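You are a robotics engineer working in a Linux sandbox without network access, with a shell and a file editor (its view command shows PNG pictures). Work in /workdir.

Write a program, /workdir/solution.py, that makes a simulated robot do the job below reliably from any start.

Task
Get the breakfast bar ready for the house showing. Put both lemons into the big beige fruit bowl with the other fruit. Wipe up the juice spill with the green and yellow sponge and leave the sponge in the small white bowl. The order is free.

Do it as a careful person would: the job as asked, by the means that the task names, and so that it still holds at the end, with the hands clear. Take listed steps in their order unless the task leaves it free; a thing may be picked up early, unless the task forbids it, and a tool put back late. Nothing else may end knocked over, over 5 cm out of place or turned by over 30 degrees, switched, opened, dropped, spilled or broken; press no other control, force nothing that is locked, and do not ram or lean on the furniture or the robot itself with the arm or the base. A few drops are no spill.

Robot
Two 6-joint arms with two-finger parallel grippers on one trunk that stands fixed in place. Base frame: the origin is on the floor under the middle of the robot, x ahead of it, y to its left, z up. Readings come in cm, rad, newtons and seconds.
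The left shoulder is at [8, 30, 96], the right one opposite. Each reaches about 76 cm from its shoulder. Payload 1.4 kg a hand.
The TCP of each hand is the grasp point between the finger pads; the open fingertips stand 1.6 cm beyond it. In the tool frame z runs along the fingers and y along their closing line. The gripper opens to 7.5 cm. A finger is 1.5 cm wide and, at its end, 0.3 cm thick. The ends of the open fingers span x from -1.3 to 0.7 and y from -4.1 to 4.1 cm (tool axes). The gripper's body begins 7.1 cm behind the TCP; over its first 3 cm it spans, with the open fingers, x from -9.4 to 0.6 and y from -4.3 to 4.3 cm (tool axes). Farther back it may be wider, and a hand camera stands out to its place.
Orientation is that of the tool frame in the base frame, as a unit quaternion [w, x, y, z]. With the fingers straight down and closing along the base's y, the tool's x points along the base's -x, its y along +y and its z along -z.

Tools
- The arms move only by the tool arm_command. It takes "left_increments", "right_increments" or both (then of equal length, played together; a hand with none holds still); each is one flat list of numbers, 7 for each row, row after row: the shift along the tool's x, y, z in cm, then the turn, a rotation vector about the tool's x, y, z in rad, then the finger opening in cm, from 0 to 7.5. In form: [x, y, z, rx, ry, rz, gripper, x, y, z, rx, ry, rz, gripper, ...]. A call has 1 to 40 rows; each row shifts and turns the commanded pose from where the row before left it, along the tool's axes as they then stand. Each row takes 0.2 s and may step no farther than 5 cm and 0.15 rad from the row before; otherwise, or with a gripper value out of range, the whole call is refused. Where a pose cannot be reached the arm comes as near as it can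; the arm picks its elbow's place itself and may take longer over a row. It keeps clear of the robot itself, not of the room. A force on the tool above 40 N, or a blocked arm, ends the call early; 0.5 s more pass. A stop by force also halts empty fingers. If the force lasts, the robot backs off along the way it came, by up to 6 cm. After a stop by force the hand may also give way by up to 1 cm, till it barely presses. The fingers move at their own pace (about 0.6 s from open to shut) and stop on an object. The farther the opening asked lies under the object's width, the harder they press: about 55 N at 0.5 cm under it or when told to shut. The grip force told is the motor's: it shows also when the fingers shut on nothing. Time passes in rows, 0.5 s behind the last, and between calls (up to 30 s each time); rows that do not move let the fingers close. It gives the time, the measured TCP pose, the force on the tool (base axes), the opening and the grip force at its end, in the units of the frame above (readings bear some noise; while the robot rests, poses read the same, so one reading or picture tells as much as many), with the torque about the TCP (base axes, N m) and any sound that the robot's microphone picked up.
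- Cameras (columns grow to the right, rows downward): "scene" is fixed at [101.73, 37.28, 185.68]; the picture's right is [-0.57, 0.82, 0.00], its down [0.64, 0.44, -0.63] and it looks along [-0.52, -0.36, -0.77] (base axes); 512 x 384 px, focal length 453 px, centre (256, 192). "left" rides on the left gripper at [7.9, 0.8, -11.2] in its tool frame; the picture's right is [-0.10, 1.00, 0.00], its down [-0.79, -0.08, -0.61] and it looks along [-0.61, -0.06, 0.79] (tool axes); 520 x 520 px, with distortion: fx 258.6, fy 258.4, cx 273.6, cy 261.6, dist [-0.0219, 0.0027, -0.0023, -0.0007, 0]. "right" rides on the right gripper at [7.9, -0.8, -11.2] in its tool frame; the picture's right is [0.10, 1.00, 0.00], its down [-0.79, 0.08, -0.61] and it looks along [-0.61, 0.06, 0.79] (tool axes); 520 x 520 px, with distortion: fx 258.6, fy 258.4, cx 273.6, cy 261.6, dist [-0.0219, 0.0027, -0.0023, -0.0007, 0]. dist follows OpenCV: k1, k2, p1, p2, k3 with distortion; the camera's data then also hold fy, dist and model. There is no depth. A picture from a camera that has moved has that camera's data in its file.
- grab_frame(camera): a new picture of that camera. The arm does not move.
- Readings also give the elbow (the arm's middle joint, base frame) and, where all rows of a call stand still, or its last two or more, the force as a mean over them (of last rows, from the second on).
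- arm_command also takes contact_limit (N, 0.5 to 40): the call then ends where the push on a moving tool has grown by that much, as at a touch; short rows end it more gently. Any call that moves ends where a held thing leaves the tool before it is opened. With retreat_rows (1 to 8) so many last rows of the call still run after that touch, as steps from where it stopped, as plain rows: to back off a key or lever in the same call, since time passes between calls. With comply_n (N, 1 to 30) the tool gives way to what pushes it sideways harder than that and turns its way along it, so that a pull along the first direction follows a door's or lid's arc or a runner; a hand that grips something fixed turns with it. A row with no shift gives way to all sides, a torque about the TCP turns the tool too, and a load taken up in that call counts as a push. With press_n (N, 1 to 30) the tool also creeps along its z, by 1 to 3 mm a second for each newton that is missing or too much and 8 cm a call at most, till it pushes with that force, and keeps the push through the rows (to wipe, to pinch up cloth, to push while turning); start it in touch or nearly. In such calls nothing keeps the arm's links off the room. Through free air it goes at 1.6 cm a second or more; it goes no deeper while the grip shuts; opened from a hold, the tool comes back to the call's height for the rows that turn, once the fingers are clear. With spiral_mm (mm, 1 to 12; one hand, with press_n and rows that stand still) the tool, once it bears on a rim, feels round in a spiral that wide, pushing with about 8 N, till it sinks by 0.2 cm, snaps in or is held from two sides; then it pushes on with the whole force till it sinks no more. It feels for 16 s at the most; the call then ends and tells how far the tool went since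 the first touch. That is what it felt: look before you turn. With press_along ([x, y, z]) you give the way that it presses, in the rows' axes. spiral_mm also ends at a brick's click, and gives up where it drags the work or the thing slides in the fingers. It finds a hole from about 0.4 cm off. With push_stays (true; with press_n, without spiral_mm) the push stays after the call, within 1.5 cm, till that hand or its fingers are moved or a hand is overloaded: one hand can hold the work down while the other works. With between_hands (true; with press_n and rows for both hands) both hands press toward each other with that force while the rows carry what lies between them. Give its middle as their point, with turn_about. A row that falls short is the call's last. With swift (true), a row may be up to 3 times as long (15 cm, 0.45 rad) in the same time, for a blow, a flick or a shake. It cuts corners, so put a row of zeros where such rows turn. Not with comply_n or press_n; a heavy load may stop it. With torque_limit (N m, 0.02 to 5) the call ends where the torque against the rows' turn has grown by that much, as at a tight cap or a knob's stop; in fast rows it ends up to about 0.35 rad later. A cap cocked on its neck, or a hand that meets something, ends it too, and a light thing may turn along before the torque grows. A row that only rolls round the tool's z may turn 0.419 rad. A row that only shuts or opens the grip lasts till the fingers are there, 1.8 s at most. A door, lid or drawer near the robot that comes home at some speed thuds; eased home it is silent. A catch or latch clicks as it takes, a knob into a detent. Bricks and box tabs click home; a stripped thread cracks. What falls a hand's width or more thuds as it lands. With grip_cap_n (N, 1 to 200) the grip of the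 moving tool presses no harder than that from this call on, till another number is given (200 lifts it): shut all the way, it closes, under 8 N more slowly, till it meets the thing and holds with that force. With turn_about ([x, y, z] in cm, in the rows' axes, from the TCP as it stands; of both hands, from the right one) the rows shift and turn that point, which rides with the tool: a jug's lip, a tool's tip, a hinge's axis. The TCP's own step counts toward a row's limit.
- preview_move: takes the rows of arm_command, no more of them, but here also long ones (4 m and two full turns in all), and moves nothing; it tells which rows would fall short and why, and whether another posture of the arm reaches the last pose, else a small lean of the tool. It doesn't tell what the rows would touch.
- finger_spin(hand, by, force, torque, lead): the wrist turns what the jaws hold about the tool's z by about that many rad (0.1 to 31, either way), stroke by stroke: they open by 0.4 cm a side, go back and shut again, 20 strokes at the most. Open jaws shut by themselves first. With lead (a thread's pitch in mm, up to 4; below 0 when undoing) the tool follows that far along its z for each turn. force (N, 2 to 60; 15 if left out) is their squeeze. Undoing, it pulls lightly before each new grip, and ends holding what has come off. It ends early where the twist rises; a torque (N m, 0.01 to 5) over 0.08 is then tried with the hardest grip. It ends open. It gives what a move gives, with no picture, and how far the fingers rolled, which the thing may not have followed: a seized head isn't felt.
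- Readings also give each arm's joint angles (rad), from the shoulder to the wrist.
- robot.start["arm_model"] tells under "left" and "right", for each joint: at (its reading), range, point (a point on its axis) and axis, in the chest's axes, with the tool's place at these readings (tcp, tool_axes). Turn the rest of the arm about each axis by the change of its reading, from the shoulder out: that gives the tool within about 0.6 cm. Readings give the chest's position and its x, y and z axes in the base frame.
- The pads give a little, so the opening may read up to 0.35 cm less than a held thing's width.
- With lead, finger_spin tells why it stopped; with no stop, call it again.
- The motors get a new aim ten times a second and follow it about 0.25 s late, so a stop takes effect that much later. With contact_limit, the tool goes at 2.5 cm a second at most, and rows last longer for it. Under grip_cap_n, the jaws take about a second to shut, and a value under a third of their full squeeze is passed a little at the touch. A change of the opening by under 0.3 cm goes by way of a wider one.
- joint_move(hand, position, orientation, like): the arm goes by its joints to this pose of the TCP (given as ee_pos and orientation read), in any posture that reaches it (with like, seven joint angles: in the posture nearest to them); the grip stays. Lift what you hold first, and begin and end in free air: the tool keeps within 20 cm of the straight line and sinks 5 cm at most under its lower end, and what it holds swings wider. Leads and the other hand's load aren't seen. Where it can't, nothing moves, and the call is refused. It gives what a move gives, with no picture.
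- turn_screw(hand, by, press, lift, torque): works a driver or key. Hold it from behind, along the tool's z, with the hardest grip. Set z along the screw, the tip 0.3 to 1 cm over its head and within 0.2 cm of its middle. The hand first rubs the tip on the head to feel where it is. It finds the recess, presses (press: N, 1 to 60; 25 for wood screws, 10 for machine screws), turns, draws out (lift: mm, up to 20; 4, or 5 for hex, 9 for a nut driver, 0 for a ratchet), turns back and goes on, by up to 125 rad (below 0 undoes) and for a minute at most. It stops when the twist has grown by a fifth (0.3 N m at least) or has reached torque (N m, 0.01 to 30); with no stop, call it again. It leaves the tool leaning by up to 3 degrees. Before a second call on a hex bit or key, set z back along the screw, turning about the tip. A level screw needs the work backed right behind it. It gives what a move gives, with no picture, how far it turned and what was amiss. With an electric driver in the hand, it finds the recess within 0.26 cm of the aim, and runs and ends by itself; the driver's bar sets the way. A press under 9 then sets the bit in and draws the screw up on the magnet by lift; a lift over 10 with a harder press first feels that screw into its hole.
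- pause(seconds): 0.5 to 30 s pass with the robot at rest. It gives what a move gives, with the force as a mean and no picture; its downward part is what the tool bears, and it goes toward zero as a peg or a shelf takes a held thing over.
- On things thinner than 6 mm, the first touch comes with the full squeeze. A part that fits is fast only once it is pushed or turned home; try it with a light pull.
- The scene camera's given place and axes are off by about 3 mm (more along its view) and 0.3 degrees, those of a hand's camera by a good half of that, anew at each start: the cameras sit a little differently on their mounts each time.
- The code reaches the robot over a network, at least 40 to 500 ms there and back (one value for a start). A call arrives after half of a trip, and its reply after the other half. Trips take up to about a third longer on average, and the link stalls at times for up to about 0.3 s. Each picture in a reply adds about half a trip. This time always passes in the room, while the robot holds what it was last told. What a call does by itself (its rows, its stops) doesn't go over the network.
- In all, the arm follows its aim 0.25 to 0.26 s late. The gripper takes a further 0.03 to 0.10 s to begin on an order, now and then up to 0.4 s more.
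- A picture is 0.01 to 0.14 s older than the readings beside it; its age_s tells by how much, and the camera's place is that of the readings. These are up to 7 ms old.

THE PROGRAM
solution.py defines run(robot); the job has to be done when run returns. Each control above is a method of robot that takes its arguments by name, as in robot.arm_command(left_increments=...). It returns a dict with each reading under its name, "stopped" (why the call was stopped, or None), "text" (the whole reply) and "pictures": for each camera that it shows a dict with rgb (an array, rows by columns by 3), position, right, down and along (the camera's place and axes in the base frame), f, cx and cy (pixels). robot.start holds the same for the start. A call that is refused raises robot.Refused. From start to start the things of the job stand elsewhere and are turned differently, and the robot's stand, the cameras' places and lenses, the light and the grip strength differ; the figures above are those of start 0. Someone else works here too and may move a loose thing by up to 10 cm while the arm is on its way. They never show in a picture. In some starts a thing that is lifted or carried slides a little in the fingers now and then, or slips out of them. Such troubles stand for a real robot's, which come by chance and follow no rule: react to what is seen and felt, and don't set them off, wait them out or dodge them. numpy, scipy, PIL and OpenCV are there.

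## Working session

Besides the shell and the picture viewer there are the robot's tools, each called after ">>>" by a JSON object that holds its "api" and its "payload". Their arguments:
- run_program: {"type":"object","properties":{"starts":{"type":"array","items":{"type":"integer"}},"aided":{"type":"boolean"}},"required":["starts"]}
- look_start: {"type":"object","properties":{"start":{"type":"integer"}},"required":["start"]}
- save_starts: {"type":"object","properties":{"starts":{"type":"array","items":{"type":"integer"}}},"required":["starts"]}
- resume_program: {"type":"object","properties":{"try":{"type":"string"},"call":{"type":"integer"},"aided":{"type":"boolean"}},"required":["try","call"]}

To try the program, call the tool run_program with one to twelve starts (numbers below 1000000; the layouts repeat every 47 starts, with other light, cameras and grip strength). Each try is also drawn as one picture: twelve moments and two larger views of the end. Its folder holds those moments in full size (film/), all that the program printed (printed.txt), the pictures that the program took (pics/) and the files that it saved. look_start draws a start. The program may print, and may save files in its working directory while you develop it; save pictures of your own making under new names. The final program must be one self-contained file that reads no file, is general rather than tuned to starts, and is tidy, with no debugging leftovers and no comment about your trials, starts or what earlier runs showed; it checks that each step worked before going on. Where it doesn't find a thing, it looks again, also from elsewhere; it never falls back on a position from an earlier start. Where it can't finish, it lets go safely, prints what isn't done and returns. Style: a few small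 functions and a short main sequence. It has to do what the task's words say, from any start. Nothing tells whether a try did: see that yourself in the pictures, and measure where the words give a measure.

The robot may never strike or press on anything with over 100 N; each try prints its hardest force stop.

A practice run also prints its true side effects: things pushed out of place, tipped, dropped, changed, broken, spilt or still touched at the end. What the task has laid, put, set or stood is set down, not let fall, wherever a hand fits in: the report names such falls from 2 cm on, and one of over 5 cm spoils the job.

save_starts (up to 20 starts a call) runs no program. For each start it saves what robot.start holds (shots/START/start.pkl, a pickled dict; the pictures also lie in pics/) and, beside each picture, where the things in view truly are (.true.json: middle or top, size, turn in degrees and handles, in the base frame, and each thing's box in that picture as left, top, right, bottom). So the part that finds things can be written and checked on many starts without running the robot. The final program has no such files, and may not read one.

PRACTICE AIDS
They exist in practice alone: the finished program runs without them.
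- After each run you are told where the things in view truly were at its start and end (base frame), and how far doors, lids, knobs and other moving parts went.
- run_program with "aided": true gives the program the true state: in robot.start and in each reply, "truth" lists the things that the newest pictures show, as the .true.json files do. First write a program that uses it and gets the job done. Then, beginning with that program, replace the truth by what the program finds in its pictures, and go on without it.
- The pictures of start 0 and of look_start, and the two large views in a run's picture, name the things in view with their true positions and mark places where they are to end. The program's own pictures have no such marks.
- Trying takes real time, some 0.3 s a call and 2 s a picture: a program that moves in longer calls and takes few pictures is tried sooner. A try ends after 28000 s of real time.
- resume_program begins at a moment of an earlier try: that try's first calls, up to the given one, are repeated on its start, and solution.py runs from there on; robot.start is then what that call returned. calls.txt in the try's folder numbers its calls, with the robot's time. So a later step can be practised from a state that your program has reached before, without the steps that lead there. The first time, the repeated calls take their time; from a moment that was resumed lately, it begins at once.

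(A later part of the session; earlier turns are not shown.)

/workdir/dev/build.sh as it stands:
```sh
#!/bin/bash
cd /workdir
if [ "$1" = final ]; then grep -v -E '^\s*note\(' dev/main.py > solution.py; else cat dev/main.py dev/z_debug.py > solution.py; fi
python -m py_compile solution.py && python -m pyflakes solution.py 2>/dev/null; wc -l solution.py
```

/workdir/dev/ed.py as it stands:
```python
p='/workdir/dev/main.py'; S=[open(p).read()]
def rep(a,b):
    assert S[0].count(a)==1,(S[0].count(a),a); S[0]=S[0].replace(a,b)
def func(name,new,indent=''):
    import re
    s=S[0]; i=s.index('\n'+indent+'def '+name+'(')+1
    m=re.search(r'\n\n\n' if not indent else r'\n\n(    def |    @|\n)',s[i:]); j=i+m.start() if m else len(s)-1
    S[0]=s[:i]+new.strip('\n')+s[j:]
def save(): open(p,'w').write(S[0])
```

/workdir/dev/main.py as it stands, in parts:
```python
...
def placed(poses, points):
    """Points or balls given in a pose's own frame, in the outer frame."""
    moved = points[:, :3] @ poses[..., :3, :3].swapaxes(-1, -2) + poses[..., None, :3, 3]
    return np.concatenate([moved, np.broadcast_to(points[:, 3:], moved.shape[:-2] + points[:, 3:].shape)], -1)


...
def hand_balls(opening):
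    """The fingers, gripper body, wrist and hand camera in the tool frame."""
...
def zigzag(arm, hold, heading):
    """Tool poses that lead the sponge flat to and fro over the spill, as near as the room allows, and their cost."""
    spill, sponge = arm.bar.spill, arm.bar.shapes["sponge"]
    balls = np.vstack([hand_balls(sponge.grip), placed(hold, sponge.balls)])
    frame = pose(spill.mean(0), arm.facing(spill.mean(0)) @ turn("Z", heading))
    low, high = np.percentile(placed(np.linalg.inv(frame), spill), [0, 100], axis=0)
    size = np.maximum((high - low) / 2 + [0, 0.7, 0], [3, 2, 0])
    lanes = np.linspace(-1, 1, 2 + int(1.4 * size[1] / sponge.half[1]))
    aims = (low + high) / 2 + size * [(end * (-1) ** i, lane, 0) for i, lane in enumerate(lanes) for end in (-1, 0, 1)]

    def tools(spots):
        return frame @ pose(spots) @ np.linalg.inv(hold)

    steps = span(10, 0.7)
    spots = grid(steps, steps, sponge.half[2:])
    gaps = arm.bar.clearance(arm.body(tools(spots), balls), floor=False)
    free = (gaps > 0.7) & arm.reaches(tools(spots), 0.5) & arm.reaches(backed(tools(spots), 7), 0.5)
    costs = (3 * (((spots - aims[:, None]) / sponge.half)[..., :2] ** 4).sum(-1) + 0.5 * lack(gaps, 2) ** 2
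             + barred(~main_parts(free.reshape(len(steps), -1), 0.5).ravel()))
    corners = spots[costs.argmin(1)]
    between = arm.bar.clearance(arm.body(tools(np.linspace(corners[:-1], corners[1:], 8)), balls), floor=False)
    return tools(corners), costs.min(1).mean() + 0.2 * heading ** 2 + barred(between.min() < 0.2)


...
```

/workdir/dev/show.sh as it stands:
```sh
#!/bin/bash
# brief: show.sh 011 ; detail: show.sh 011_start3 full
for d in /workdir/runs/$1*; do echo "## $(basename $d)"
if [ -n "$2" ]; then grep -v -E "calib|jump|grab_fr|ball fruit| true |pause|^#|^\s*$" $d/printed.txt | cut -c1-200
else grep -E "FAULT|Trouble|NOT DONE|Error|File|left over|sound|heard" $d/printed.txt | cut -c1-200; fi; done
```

```bash
cd /workdir/dev; cp main.py old/main_035.py; cat > /tmp/e.py <<'E'
from ed import *
rep('''    balls = np.vstack([hand_balls(sponge.grip), placed(hold, sponge.balls)])
''','''    sway = 1.4 if len(arm.bar.wiped) < 2 else 0  # room for the fingers to stray, given up for a stubborn rest
    balls = np.vstack([hand_balls(sponge.grip + sway), placed(hold, sponge.balls)])
''')
save()
E
PYTHONPATH=. python /tmp/e.py; ./build.sh; python -c "
print([47*k+l for k,l in ((30,26),(31,13),(32,26),(33,13),(34,15),(35,12),(36,7),(37,21),(38,25))])"
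```

```text
1228 solution.py
[1436, 1470, 1530, 1564, 1613, 1657, 1699, 1760, 1811]
```

>>> {"api": "run_program", "payload": {"starts": [260077,357025,1436,1470,1530,1564,1613,1657,1699,1760,1811,858804]}}

```text
start 260077: the program ran to its end; ended at 389 s after 202 calls; force stops 0; side effects: none; picture: runs/036_start260077/film.png
truly, at the start (base frame, cm): lemon middle [45.2, 33.7, 96.2], turned 63.0 degrees; fruit bowl middle [57.0, 1.0, 100.5], turned 90.0 degrees; lemon middle [54.5, 31.8, 95.8], turned 140.0 degrees; sponge middle [38.1, -24.1, 94.1]; cereal bowl middle [59.7, -40.9, 95.9], turned 82.0 degrees; side plate middle [51.0, 31.0, 93.5], turned 90.0 degrees
truly, at the end (base frame, cm): lemon middle [46.6, 8.4, 104.2], turned 49.0 degrees; fruit bowl middle [57.0, 1.0, 100.5], turned 90.0 degrees; lemon middle [45.0, -0.3, 102.9], turned 133.0 degrees; sponge middle [60.7, -41.1, 96.6]; cereal bowl middle [60.4, -41.1, 95.9], turned 74.0 degrees; side plate middle [51.0, 31.0, 93.5], turned 90.0 degrees; orange middle [53.1, 10.2, 101.6], turned -50.0 degrees; orange middle [49.2, -5.5, 101.8], turned 21.0 degrees; apple middle [49.4, 3.8, 100.0], turned -153.0 degrees; apple middle [57.9, -6.9, 99.6], turned -100.0 degrees; orange middle [56.0, 5.4, 97.7], turned 89.0 degrees; orange middle [53.5, -1.5, 97.5], turned 131.0 degrees

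start 357025: the program ran to its end; ended at 489 s after 219 calls; force stops 0; side effects: none; picture: runs/036_start357025/film.png
truly, at the start (base frame, cm): lemon middle [45.2, 33.7, 96.2], turned 63.0 degrees; fruit bowl middle [57.0, 1.0, 100.5], turned 90.0 degrees; lemon middle [54.5, 31.8, 95.8], turned 140.0 degrees; sponge middle [41.1, -24.3, 94.1]; cereal bowl middle [58.8, -41.8, 95.9], turned 88.0 degrees; side plate middle [51.0, 31.0, 93.5], turned 90.0 degrees; orange middle [52.8, 10.1, 101.6], turned -53.0 degrees
truly, at the end (base frame, cm): lemon middle [46.5, 8.4, 104.3], turned 39.0 degrees; fruit bowl middle [57.0, 1.0, 100.5], turned 90.0 degrees; lemon middle [57.3, 1.5, 102.5], turned 105.0 degrees; sponge middle [58.9, -41.9, 96.5]; cereal bowl middle [58.8, -41.8, 95.9], turned 88.0 degrees; side plate middle [51.0, 31.0, 93.5], turned 90.0 degrees; orange middle [53.0, 10.2, 101.6], turned -52.0 degrees; orange middle [49.2, -5.5, 101.8], turned 21.0 degrees; apple middle [49.3, 3.7, 100.0], turned -152.0 degrees; apple middle [57.9, -6.9, 99.6], turned -100.0 degrees; orange middle [56.0, 5.4, 97.7], turned 90.0 degrees; orange middle [53.5, -1.5, 97.5], turned 132.0 degrees

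start 1436: the program ran to its end; ended at 517 s after 249 calls; force stops 0; side effects: none; picture: runs/036_start1436/film.png
truly, at the start (base frame, cm): lemon middle [45.2, 33.7, 96.2], turned 63.0 degrees; fruit bowl middle [57.0, 1.0, 100.5], turned 90.0 degrees; lemon middle [54.5, 31.8, 95.8], turned 140.0 degrees; sponge middle [38.1, -24.1, 94.1]; cereal bowl middle [59.7, -40.9, 95.9], turned 82.0 degrees; side plate middle [51.0, 31.0, 93.5], turned 90.0 degrees
truly, at the end (base frame, cm): lemon middle [46.6, 8.4, 104.0], turned 36.0 degrees; fruit bowl middle [57.0, 1.0, 100.5], turned 90.0 degrees; lemon middle [44.9, -0.7, 103.3], turned 141.0 degrees; sponge middle [59.9, -40.9, 96.5]; cereal bowl middle [59.7, -40.9, 95.9], turned 82.0 degrees; side plate middle [51.0, 31.0, 93.5], turned 90.0 degrees; orange middle [53.2, 10.2, 101.6], turned -50.0 degrees; orange middle [49.2, -5.6, 101.7], turned 21.0 degrees; apple middle [49.5, 3.8, 99.9], turned -155.0 degrees; apple middle [57.9, -7.0, 99.6], turned -101.0 degrees; orange middle [56.0, 5.4, 97.7], turned 88.0 degrees; orange middle [53.5, -1.6, 97.5], turned 132.0 degrees

start 1470: the program ran to its end; ended at 417 s after 202 calls; force stops 0; side effects: none; picture: runs/036_start1470/film.png
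truly, at the start (base frame, cm): lemon middle [45.2, 33.7, 96.2], turned 63.0 degrees; fruit bowl middle [57.0, 1.0, 100.5], turned 90.0 degrees; lemon middle [54.5, 31.8, 95.8], turned 140.0 degrees; sponge middle [41.1, -24.3, 94.1]; cereal bowl middle [58.8, -41.8, 95.9], turned 88.0 degrees; side plate middle [51.0, 31.0, 93.5], turned 90.0 degrees; orange middle [52.8, 10.1, 101.6], turned -53.0 degrees
truly, at the end (base frame, cm): lemon middle [46.6, 8.5, 104.2], turned 39.0 degrees; fruit bowl middle [57.0, 1.0, 100.5], turned 90.0 degrees; lemon middle [44.9, -0.1, 103.0], turned 134.0 degrees; sponge middle [59.0, -41.8, 96.5]; cereal bowl middle [58.8, -41.8, 95.9], turned 88.0 degrees; side plate middle [51.0, 31.0, 93.5], turned 90.0 degrees; orange middle [53.1, 10.2, 101.6], turned -51.0 degrees; orange middle [49.1, -5.5, 101.7], turned 22.0 degrees; apple middle [49.4, 3.8, 100.0], turned -153.0 degrees; apple middle [57.9, -7.0, 99.6], turned -101.0 degrees; orange middle [56.0, 5.4, 97.7], turned 89.0 degrees; orange middle [53.5, -1.5, 97.5], turned 131.0 degrees

start 1530: the program ran to its end; ended at 437 s after 224 calls; force stops 0; side effects: none; picture: runs/036_start1530/film.png
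truly, at the start (base frame, cm): lemon middle [45.2, 33.7, 96.2], turned 63.0 degrees; fruit bowl middle [57.0, 1.0, 100.5], turned 90.0 degrees; lemon middle [54.5, 31.8, 95.8], turned 140.0 degrees; sponge middle [38.1, -24.1, 94.1]; cereal bowl middle [59.7, -40.9, 95.9], turned 82.0 degrees; side plate middle [51.0, 31.0, 93.5], turned 90.0 degrees
truly, at the end (base frame, cm): lemon middle [46.6, 8.5, 104.2], turned 41.0 degrees; fruit bowl middle [57.0, 1.0, 100.5], turned 90.0 degrees; lemon middle [44.9, -0.5, 103.1], turned 128.0 degrees; sponge middle [60.0, -40.8, 96.5]; cereal bowl middle [59.7, -40.9, 95.9], turned 82.0 degrees; side plate middle [51.0, 31.0, 93.5], turned 90.0 degrees; orange middle [53.1, 10.2, 101.6], turned -50.0 degrees; orange middle [49.2, -5.6, 101.7], turned 21.0 degrees; apple middle [49.4, 3.8, 100.0], turned -151.0 degrees; apple middle [57.9, -6.9, 99.6], turned -100.0 degrees; orange middle [56.0, 5.4, 97.7], turned 90.0 degrees; orange middle [53.5, -1.6, 97.5], turned 132.0 degrees

start 1564: the program ran to its end; ended at 459 s after 201 calls; force stops 0; side effects: none; picture: runs/036_start1564/film.png
truly, at the start (base frame, cm): lemon middle [45.2, 33.7, 96.2], turned 63.0 degrees; fruit bowl middle [57.0, 1.0, 100.5], turned 90.0 degrees; lemon middle [54.5, 31.8, 95.8], turned 140.0 degrees; sponge middle [41.1, -24.3, 94.1]; cereal bowl middle [58.8, -41.8, 95.9], turned 88.0 degrees; side plate middle [51.0, 31.0, 93.5], turned 90.0 degrees; orange middle [52.8, 10.1, 101.6], turned -53.0 degrees
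truly, at the end (base frame, cm): lemon middle [46.5, 8.4, 104.1], turned 35.0 degrees; fruit bowl middle [57.0, 1.0, 100.5], turned 90.0 degrees; lemon middle [45.0, -0.4, 102.9], turned 130.0 degrees; sponge middle [59.1, -41.8, 96.6]; cereal bowl middle [58.9, -41.8, 95.9], turned 86.0 degrees; side plate middle [51.0, 31.0, 93.5], turned 90.0 degrees; orange middle [53.1, 10.2, 101.6], turned -50.0 degrees; orange middle [49.2, -5.5, 101.7], turned 22.0 degrees; apple middle [49.5, 3.8, 100.0], turned -154.0 degrees; apple middle [58.0, -6.9, 99.6], turned -101.0 degrees; orange middle [56.0, 5.4, 97.7], turned 89.0 degrees; orange middle [53.5, -1.6, 97.5], turned 132.0 degrees

start 1613: the program ran to its end; ended at 538 s after 257 calls; force stops 0; side effects: cereal bowl was pushed out of place; picture: runs/036_start1613/film.png
truly, at the start (base frame, cm): lemon middle [45.2, 33.7, 96.2], turned 63.0 degrees; fruit bowl middle [57.0, 1.0, 100.5], turned 90.0 degrees; lemon middle [54.5, 31.8, 95.8], turned 140.0 degrees; sponge middle [40.8, -24.9, 94.1]; cereal bowl middle [54.3, -41.3, 95.9], turned -69.0 degrees; side plate middle [51.0, 31.0, 93.5], turned 90.0 degrees; orange middle [52.8, 10.1, 101.6], turned -53.0 degrees
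truly, at the end (base frame, cm): lemon middle [46.6, 8.4, 104.2], turned 47.0 degrees; fruit bowl middle [57.0, 1.0, 100.5], turned 90.0 degrees; lemon middle [57.3, 1.6, 102.6], turned 108.0 degrees; sponge middle [53.0, -29.9, 97.5]; cereal bowl middle [52.9, -29.8, 95.9], turned -59.0 degrees; side plate middle [51.0, 31.0, 93.5], turned 90.0 degrees; orange middle [53.0, 10.2, 101.6], turned -51.0 degrees; orange middle [49.1, -5.5, 101.8], turned 22.0 degrees; apple middle [49.4, 3.8, 100.0], turned -153.0 degrees; apple middle [57.9, -6.9, 99.6], turned -100.0 degrees; orange middle [56.0, 5.4, 97.7], turned 90.0 degrees; orange middle [53.5, -1.5, 97.5], turned 132.0 degrees

start 1657: the program ran to its end; ended at 388 s after 201 calls; force stops 0; side effects: none; picture: runs/036_start1657/film.png
truly, at the start (base frame, cm): lemon middle [45.2, 43.7, 96.2], turned 63.0 degrees; fruit bowl middle [57.0, 11.0, 100.5], turned 90.0 degrees; lemon middle [54.5, 41.8, 95.8], turned 140.0 degrees; sponge middle [41.0, -13.4, 94.1]; cereal bowl middle [59.0, -33.6, 95.9], turned -47.0 degrees; side plate middle [51.0, 41.0, 93.5], turned 90.0 degrees; orange middle [52.8, 20.1, 101.6], turned -53.0 degrees; apple middle [49.3, 13.7, 100.0], turned -152.0 degrees
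truly, at the end (base frame, cm): lemon middle [46.5, 18.4, 104.3], turned 41.0 degrees; fruit bowl middle [57.0, 11.0, 100.5], turned 90.0 degrees; lemon middle [44.9, 9.5, 103.1], turned 128.0 degrees; sponge middle [59.1, -33.5, 96.5]; cereal bowl middle [59.0, -33.6, 95.9], turned -47.0 degrees; side plate middle [51.0, 41.0, 93.5], turned 90.0 degrees; orange middle [53.0, 20.2, 101.6], turned -51.0 degrees; apple middle [49.4, 13.8, 100.0], turned -152.0 degrees; orange middle [56.0, 15.4, 97.7], turned 90.0 degrees; orange middle [49.2, 4.5, 101.8], turned 22.0 degrees; orange middle [53.5, 8.5, 97.5], turned 132.0 degrees; apple middle [63.0, 16.3, 99.4], turned -50.0 degrees; orange middle [60.8, 9.4, 97.6], turned 167.0 degrees

start 1699: the program ran to its end; ended at 405 s after 208 calls; force stops 0; side effects: none; picture: runs/036_start1699/film.png
truly, at the start (base frame, cm): lemon middle [55.2, 38.7, 96.2], turned 63.0 degrees; fruit bowl middle [67.0, 6.0, 100.5], turned 90.0 degrees; lemon middle [64.5, 36.8, 95.8], turned 140.0 degrees; sponge middle [53.7, -19.4, 94.1]; cereal bowl middle [53.5, -34.0, 95.9], turned 97.0 degrees; side plate middle [61.0, 36.0, 93.5], turned 90.0 degrees; orange middle [59.2, -0.5, 101.8], turned 22.0 degrees
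truly, at the end (base frame, cm): lemon middle [56.7, 13.7, 104.2], turned 50.0 degrees; fruit bowl middle [67.0, 6.0, 100.5], turned 90.0 degrees; lemon middle [54.9, 4.2, 103.4], turned 117.0 degrees; sponge middle [53.7, -34.0, 96.5]; cereal bowl middle [53.5, -34.0, 95.9], turned 97.0 degrees; side plate middle [61.0, 36.0, 93.5], turned 90.0 degrees; orange middle [63.1, 15.2, 101.6], turned -49.0 degrees; apple middle [59.5, 8.8, 99.9], turned -155.0 degrees

start 1760: the program ran to its end; ended at 422 s after 215 calls; force stops 0; side effects: none; picture: runs/036_start1760/film.png
truly, at the start (base frame, cm): lemon middle [55.2, 43.7, 96.2], turned 63.0 degrees; fruit bowl middle [67.0, 11.0, 100.5], turned 90.0 degrees; lemon middle [64.5, 41.8, 95.8], turned 140.0 degrees; sponge middle [50.8, -14.9, 94.1]; cereal bowl middle [56.7, -38.6, 95.9], turned 60.0 degrees; side plate middle [61.0, 41.0, 93.5], turned 90.0 degrees
truly, at the end (base frame, cm): lemon middle [56.8, 18.6, 104.5], turned 39.0 degrees; fruit bowl middle [67.0, 11.0, 100.5], turned 90.0 degrees; lemon middle [55.1, 9.7, 103.2], turned 107.0 degrees; sponge middle [56.8, -38.6, 96.5]; cereal bowl middle [56.7, -38.6, 95.9], turned 60.0 degrees; side plate middle [61.0, 41.0, 93.5], turned 90.0 degrees; orange middle [63.1, 20.2, 101.6], turned -49.0 degrees; apple middle [59.4, 13.8, 100.0], turned -153.0 degrees; orange middle [66.0, 15.4, 97.7], turned 89.0 degrees; orange middle [59.2, 4.4, 101.8], turned 22.0 degrees

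start 1811: the program ran to its end; ended at 406 s after 211 calls; force stops 0; side effects: none; picture: runs/036_start1811/film.png
truly, at the start (base frame, cm): lemon middle [55.2, 33.7, 96.2], turned 63.0 degrees; fruit bowl middle [67.0, 1.0, 100.5], turned 90.0 degrees; lemon middle [64.5, 31.8, 95.8], turned 140.0 degrees; sponge middle [50.1, -24.6, 94.1]; cereal bowl middle [55.6, -40.6, 95.9], turned -87.0 degrees; side plate middle [61.0, 31.0, 93.5], turned 90.0 degrees; orange middle [59.2, -5.5, 101.8], turned 22.0 degrees; orange middle [62.8, 10.1, 101.6], turned -53.0 degrees; apple middle [59.3, 3.7, 100.0], turned -152.0 degrees; orange middle [65.9, 5.4, 97.7], turned 90.0 degrees; orange middle [63.5, -1.5, 97.5], turned 132.0 degrees
truly, at the end (base frame, cm): lemon middle [56.5, 8.1, 104.6], turned 61.0 degrees; fruit bowl middle [67.0, 1.0, 100.5], turned 90.0 degrees; lemon middle [54.9, -0.5, 103.1], turned 128.0 degrees; sponge middle [55.6, -40.4, 96.5]; cereal bowl middle [55.6, -40.6, 95.9], turned -87.0 degrees; side plate middle [61.0, 31.0, 93.5], turned 90.0 degrees; orange middle [62.8, 10.1, 101.6], turned -53.0 degrees; orange middle [59.2, -5.6, 101.7], turned 21.0 degrees; apple middle [59.3, 3.7, 100.0], turned -152.0 degrees

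start 858804: the program ran to its end; ended at 509 s after 251 calls; force stops 0; side effects: none; picture: runs/036_start858804/film.png
truly, at the start (base frame, cm): lemon middle [55.2, 33.7, 96.2], turned 63.0 degrees; fruit bowl middle [67.0, 1.0, 100.5], turned 90.0 degrees; lemon middle [64.5, 31.8, 95.8], turned 140.0 degrees; sponge middle [53.0, -23.0, 94.1]; cereal bowl middle [50.8, -35.9, 95.9], turned 97.0 degrees; side plate middle [61.0, 31.0, 93.5], turned 90.0 degrees; orange middle [59.2, -5.5, 101.8], turned 22.0 degrees; orange middle [62.8, 10.1, 101.6], turned -53.0 degrees; apple middle [59.3, 3.7, 100.0], turned -152.0 degrees; orange middle [65.9, 5.4, 97.7], turned 90.0 degrees; orange middle [63.5, -1.5, 97.5], turned 132.0 degrees
truly, at the end (base frame, cm): lemon middle [56.6, 8.3, 104.2], turned 56.0 degrees; fruit bowl middle [67.0, 1.0, 100.5], turned 90.0 degrees; lemon middle [55.1, -0.3, 103.1], turned 101.0 degrees; sponge middle [51.1, -35.6, 96.6]; cereal bowl middle [50.8, -35.9, 95.9], turned 97.0 degrees; side plate middle [61.0, 31.0, 93.5], turned 90.0 degrees; orange middle [63.1, 10.2, 101.6], turned -49.0 degrees; orange middle [59.3, -5.6, 101.7], turned 21.0 degrees
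```

```bash
cd /workdir; dev/show.sh 036 | tr '\n' ' ' | sed 's/## /\n/g; s/  */ /g'; echo; grep -v -E "calib|jump|ball fruit|fruit bowl|pause|^\s*$" runs/036_start1613/printed.txt | awk '/strokes/{f=1} f' | sed -E 's/ +/ /g; s/ q \[[^]]*\]//; s/grab_frame .*: .(\w+).*/\1/' | cut -c1-150 | tr '\n' '~' | sed -E 's/~ true/ true/g; s/~(#[0-9]+ (right|scene))/ \1/g' | tr '~' '\n'
```

```text
036_start1436 left over 41 124 0 left over 5 18 0 left over 1 132 0 
036_start1470 left over 0 0 0 
036_start1530 left over 15 55 0 left over 0 0 0 
036_start1564 left over 0 7 0 
036_start1613 left over 0 0 0 
036_start1657 left over 0 0 0 
036_start1699 left over 0 0 0 
036_start1760 left over 0 0 0 
036_start1811 left over 0 0 0 
036_start260077 left over 0 0 0 
036_start357025 left over 0 23 23 left over 0 0 0 
036_start858804 left over 0 32 32 left over 0 15 15 left over 0 0 0 
 strokes 0.72 1.09 [0.35 0.94 0. ] [[-6.8,-4.2],[-3.7,-3.9],[-1.5,-3.9],[1.9,-2.9],[-1.0,-2.6],[-4.9,-1.2],[-3.0,1.9],[1.1,1.1],[4.4,-0.1],[6.5,1.3],[
#159 r n=9 t=312.2 [56.42, -27.17, 102.18] F[-9.0, -0.9, -4.9] o=4.12 g=6.2  true [ 56.67 -26.81 102.72] lag [-0.23 0.39 0.94] #161 right
 fit sponge [ 56.51 -26.7 101.41] [ 0.95 -0.3 -0.01] 212 [0.08 0.15 0.22] [-0.03 0.01 -0.09 0. 0.02 0.04]
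 hold [0.86 0. 0.77] [0.94 0.01 0.81] #162 scene
 dish small bowl [ 54.8 -41.2 92.5] 1.13 2
#163 r n=6 t=317.6 [58.4, -28.18, 97.2] F[-5.0, -0.6, -0.4] o=4.12 g=5.8  true [ 58.63 -27.87 97.72] lag [ 0.09 -0.06 0.62]
#164 r n=1 t=318.6 [58.34, -28.27, 96.58] F[1.2, 1.4, 1.6] o=4.12 g=5.8  true [ 58.56 -27.94 97.08] lag [ 0. -0.12 -0.14]
#165 r n=40 t=327.4 [60.5, -23.51, 94.64] F[-11.8, -1.4, 0.2] o=4.12 g=6.9 
#166 r n=40 t=336.1 [55.91, -29.32, 94.5] F[-7.6, 0.0, 2.2] o=4.12 g=7.1 
#167 r n=12 t=338.7 [58.5, -28.64, 95.7] F[1.5, 0.5, 1.2] o=4.12 g=6.1 stopped in row 9 (right hand): the held thing left the tool; the commanded pose
#169 r n=6 t=342.9 [56.7, -27.77, 100.11] F[-0.1, -1.0, -2.6] o=4.12 g=6.3  true [ 56.95 -27.47 100.6 ] lag [ 0.05 -0.28 -1.18]
 ===== wipe_up_spill
 look [ 57.16 -25.05 92.5 ] side [-0.66 0.05 0.75] -0.74
#170 r n=5 t=345.2 [51.38, -27.7, 107.89] F[-5.2, -0.2, -6.1] o=4.12 g=5.5  true [ 51.64 -27.31 108.34] lag [-0.11 0.36 0.06] #172 right
 look [ 57.16 -25.05 92.5 ] side [-0.5 -0.53 0.68] -0.66
#173 r n=9 t=351.1 [53.63, -31.43, 107.92] F[10.1, -1.7, 6.3] o=4.12 g=5.9  true [ 54.07 -31.18 108.43] lag [-0.13 -0.02 0.47] #175 right #176 scene
 left over 0 0 0
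 ===== put_away_sponge
 look [ 54.8 -41.2 96.52] side [-0.7 0.13 0.7 ] -0.1
#177 r n=7 t=359.8 [43.42, -37.47, 116.58] F[-2.2, 1.1, -6.7] o=4.12 g=5.6  true [ 43.65 -37.42 117.14] lag [ 0.25 -0.09 -0.19] #179 right
 look [ 54.8 -41.2 96.52] side [-0.77 -0.41 0.48] 0.04
#180 r n=7 t=369.3 [38.95, -48.61, 113.7] F[-0.7, 0.5, 1.1] o=4.12 g=6.0  true [ 39.03 -48.87 114.09] lag [-0.41 -0.36 0.59] #182 right #183 scene
 dish small bowl [ 54.8 -41.2 92.5] 1.18 3
 plan 0.98 0.98 [ 54.99 -41.24 97.71] y [0.22 0.97 0. ] z [ 0.63 -0.14 -0.76] gap 1.32
#184 r n=9 t=377.6 [51.14, -40.1, 106.92] F[-3.7, 0.4, -0.2] o=4.12 g=5.6  true [ 51.38 -40.08 107.49] lag [-0.27 0.4 0.38] #186 right
 fit sponge [ 51.12 -40.08 106.17] [ 0.97 -0.22 -0.05] 212 [0.09 0.15 0.41] [-0.03 0.04 -0.08 -0.01 0.03 -0.01]
 hold [0.94 0. 0.81] [1.01 0.04 0.85] #187 scene
 dish small bowl [ 54.6 -41.2 92.5] 1.13 2
#188 r n=9 t=384.1 [54.64, -41.12, 101.12] F[-0.7, 0.1, 4.1] o=4.12 g=5.8  true [ 54.79 -41.2 101.74] lag [ 0.6 -0.15 1.61]
#189 r n=2 t=385.3 [54.82, -41.31, 100.47] F[-7.2, 0.6, 1.0] o=4.12 g=6.2  true [ 54.99 -41.39 101.08] lag [ 0.67 -0.3 0.63]
#190 r n=2 t=386.5 [54.69, -41.48, 100.25] F[-1.8, -0.6, 3.8] o=4.12 g=6.7  true [ 54.85 -41.56 100.87] lag [ 0.5 -0.44 0.55]
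#191 r n=7 t=388.7 [53.97, -41.47, 96.08] F[-3.8, -0.6, 0.2] o=4.12 g=6.3  true [ 54.19 -41.64 96.62] lag [-0.83 -0.39 -1.17] #192 scene
 dish small bowl [ 53.6 -34.8 92.5] 0.52 1
#193 r n=1 t=390.4 [53.46, -40.59, 95.66] F[-1.5, -0.2, 1.8] o=7.51 g=0.0 
#195 r n=9 t=394.7 [52.4, -40.05, 101.51] F[-0.1, 0.1, -2.9] o=7.51 g=0.1  true [ 52.61 -40.1 102.03] lag [-0.07 0.62 -2.33]
#196 r n=2 t=396.1 [52.35, -40.52, 103.68] F[-1.0, 0.4, -2.0] o=7.51 g=0.1  true [ 52.54 -40.58 104.21] lag [-0.13 0.01 0.32]
#197 r n=1 t=397.0 [52.34, -40.54, 103.71] F[3.2, -0.6, 0.3] o=7.51 g=0.1 
 ===== put_away_sponge
 look [ 54.8 -41.2 96.52] side [-0.46 0.07 0.89] -0.7
#199 r n=14 t=404.4 [47.21, -36.61, 116.22] F[3.7, 0.5, -0.5] o=7.51 g=0.1  true [ 47.43 -36.23 116.93] lag [ 0.12 -0.09 -0.19] #201 right
 look [ 54.8 -41.2 96.52] side [-0.44 -0.51 0.74] -0.36
#202 r n=6 t=413.2 [50.2, -45.72, 110.35] F[3.8, -0.9, 2.8] o=7.51 g=0.0  true [ 50.55 -45.81 111.06] lag [-0.34 0.1 1.13] #204 right #205 scene
 dish small bowl [ 53.2 -29.6 92.5] 1.02 3
 look [ 53.2 -29.6 96.52] side [-0.48 -0.18 0.86] -0.67
#206 r n=8 t=420.7 [47.23, -32.42, 117.67] F[2.3, -0.2, 0.7] o=7.51 g=0.1  true [ 47.53 -31.99 118.37] lag [ 0.4 -0.09 -0.67] #208 right
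 look [ 53.2 -29.6 96.52] side [-0.21 0.5 0.84] -0.65
#209 r n=23 t=430.1 [50.61, -23.52, 119.0] F[-8.0, -3.7, -9.2] o=7.51 g=0.0  true [ 50.61 -23.03 119.59] lag [-0.25 -0.35 0.79] #211 right #212 scene
 dish small bowl [ 53.2 -29.6 92.5] 1.31 3
 fit sponge [ 51. -42.47 95.99] [-0.88 0.43 0.21] 262 [0.14 0.23 0.89] [-0.02 0.34 0.87 0.03 -0.19 0.21]
 look [ 51. -42.47 95.99] side [-0.66 -0.21 0.73] -0.73
#213 r n=21 t=443.3 [39.25, -44.99, 113.66] F[0.6, 1.1, 1.7] o=7.51 g=0.0  true [ 39.48 -45.09 114.5 ] lag [ 0.06 0.34 -0.54] #215 right
 look [ 51. -42.47 95.99] side [-0.3 0.53 0.79] -0.61
#216 r n=18 t=454.4 [47.93, -33.87, 117.37] F[5.2, -0.5, 6.0] o=7.51 g=0.2  true [ 47.99 -33.57 117.93] lag [-0.18 -0.2 0.52] #218 right #219 scene
 fit sponge [ 51.15 -42.31 95.72] [-0.92 0.39 -0.05] 287 [0.09 0.15 0.29] [ 0.04 0.07 -0.18 0. 0.01 -0.05]
 plan 0.61 0.73 [ 50.94 -42.5 98.35] y [0.39 0.92 0.1 ] z [ 0.42 -0.08 -0.91] gap 0.8
#220 r n=9 t=461.9 [49.19, -41.8, 105.14] F[-8.2, 4.1, -5.3] o=7.51 g=0.0  true [ 49.37 -42.01 105.53] lag [-0.08 0.21 0.35] #222 right #223 scene
 dish small bowl [ 53.4 -29.6 92.5] 1.21 2
 fit sponge [ 51.16 -42.31 95.73] [-0.92 0.4 -0.05] 203 [0.06 0.09 0.18] [-0. -0. 0. -0. -0. -0.]
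#224 r n=5 t=467.7 [49.93, -42.18, 100.71] F[2.3, -0.2, 2.6] o=7.51 g=0.0  true [ 50.2 -42.22 101.1 ] lag [-0.06 0.16 -0.38]
#225 r n=1 t=468.7 [49.9, -42.29, 100.73] F[-4.6, 2.4, -3.0] o=7.51 g=0.1  true [ 50.14 -42.32 101.04] lag [-0.1 0.02 -0.37]
#226 r n=1 t=469.8 [50.18, -42.37, 100.87] F[5.5, -1.4, 2.2] o=7.51 g=0.1  true [ 50.39 -42.42 101.21] lag [ 0.15 -0.06 -0.18] #228 right
 fit sponge [ 51.21 -42.17 95.74] [-0.91 0.42 -0.05] 231 [0.08 0.11 0.21] [ 0.01 -0.15 0.01 -0. -0. -0.02]
#229 r n=3 t=474.6 [50.77, -42.42, 98.27] F[4.6, -1.9, 2.7] o=7.51 g=0.1  true [ 51.02 -42.42 98.62] lag [ 0.03 -0.06 0.25]
#230 r n=1 t=475.7 [50.76, -42.44, 98.27] F[0.9, 0.0, -0.5] o=7.51 g=0.1  true [ 51. -42.52 98.53] lag [ 0.01 -0.14 0.11]
#231 r n=1 t=479.0 [50.72, -42.5, 98.21] F[3.0, -0.6, 2.1] o=2.46 g=3.2 stopped in row 1 (right hand): the held thing left the tool; the commanded pos
#233 r n=7 t=482.9 [49.17, -41.94, 104.96] F[-4.9, 2.1, -4.8] o=2.15 g=5.3  true [ 49.4 -42.01 105.29] lag [-0.1 0.08 0.09]
 plan 2.59 2.59 [ 52.93 -29.6 100.82] y [-0.01 1. 0. ] z [ 0.48 0. -0.88] gap 3.54
#234 r n=7 t=486.9 [50.81, -29.96, 107.5] F[6.3, 0.4, 3.4] o=2.15 g=4.6  true [ 51.19 -29.71 107.9 ] lag [-0.01 -0.09 0.29] #236 right
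 fit sponge [ 51.44 -29.66 105.16] [ 1. -0.01 0.09] 187 [0.11 0.12 0.26] [ 0.02 0.06 0.02 -0. 0.03 -0.02]
 hold [1.09 0. 2.56] [1.07 0.06 2.55] #237 scene
 dish small bowl [ 53.2 -29.6 92.5] 1.09 2
#238 r n=5 t=492.3 [52.0, -29.78, 101.79] F[6.8, -0.6, 3.5] o=2.15 g=5.1  true [ 52.36 -29.7 102.19] lag [ 0.07 -0.09 -1.03]
#239 r n=1 t=493.3 [51.93, -29.76, 102.48] F[-3.1, -0.4, -3.6] o=2.15 g=5.0  true [ 52.31 -29.72 102.92] lag [-0.01 -0.09 -0.09]
#240 r n=1 t=494.3 [51.94, -29.76, 102.8] F[-2.9, 0.0, -3.5] o=2.15 g=4.7  true [ 52.3 -29.67 103.21] lag [ 0. -0.04 0.05]
#241 r n=5 t=496.1 [52.52, -29.67, 100.84] F[5.6, -0.4, 2.4] o=2.15 g=4.9  true [ 52.88 -29.58 101.26] lag [-0.04 0.02 0.46]
#242 r n=1 t=497.1 [52.54, -29.62, 100.67] F[1.0, 0.1, 0.3] o=2.15 g=4.8  true [ 52.91 -29.55 101.14] lag [-0. 0.05 0.25]
#243 r n=1 t=498.1 [52.57, -29.62, 100.28] F[5.0, -0.5, 1.2] o=2.15 g=4.8  true [ 52.9 -29.55 100.66] lag [-0.01 0.04 -0.2 ] #244 scene
 dish small bowl [ 53.4 -29.8 92.5] 0.96 1
#245 r n=1 t=499.8 [52.57, -29.67, 100.28] F[1.9, 0.8, 0.2] o=5.63 g=0.1 
#247 r n=8 t=503.9 [50.83, -29.74, 107.45] F[-3.0, 0.1, -2.2] o=5.63 g=0.1  true [ 51.19 -29.6 107.86] lag [0. 0.01 0.28]
#248 r n=1 t=505.1 [50.82, -29.7, 107.6] F[-3.2, 0.3, -1.4] o=7.51 g=0.1 
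 ===== put_away_sponge
 look [ 53.2 -29.6 96.52] side [-0.48 0.17 0.86] -0.67
#250 r n=11 t=513.5 [47.49, -27.61, 118.1] F[-3.1, 2.7, -4.8] o=7.51 g=0.0  true [ 47.51 -27.48 118.49] lag [ 0.42 -0.08 -0.56] #252 right
 look [ 53.2 -29.6 96.52] side [-0.44 -0.26 0.86] -0.41
#253 r n=8 t=524.0 [43.63, -42.38, 115.13] F[4.6, -3.3, 5.7] o=7.51 g=0.0  true [ 43.39 -42.27 115.43] lag [-0.44 0.23 0.48] #255 right #256 scene
 dish small bowl [ 53.2 -29.6 92.5] 1.22 3
 fit sponge [ 53.57 -29.77 97.58] [ 1. -0.02 -0.04] 285 [0.08 0.11 0.19] [-0.03 -0.47 0.17 0. -0.02 -0.04]
 ===== free_hands
#257 r n=15 t=537.6 [31.36, -36.49, 113.68] F[1.1, -1.3, 2.4] o=7.51 g=0.0  true [ 31.64 -36.56 114.22] lag [ 0.3 -0.18 -0. ]
Done: spill wiped up
Done: sponge in the small bowl
Done: hands clear
```

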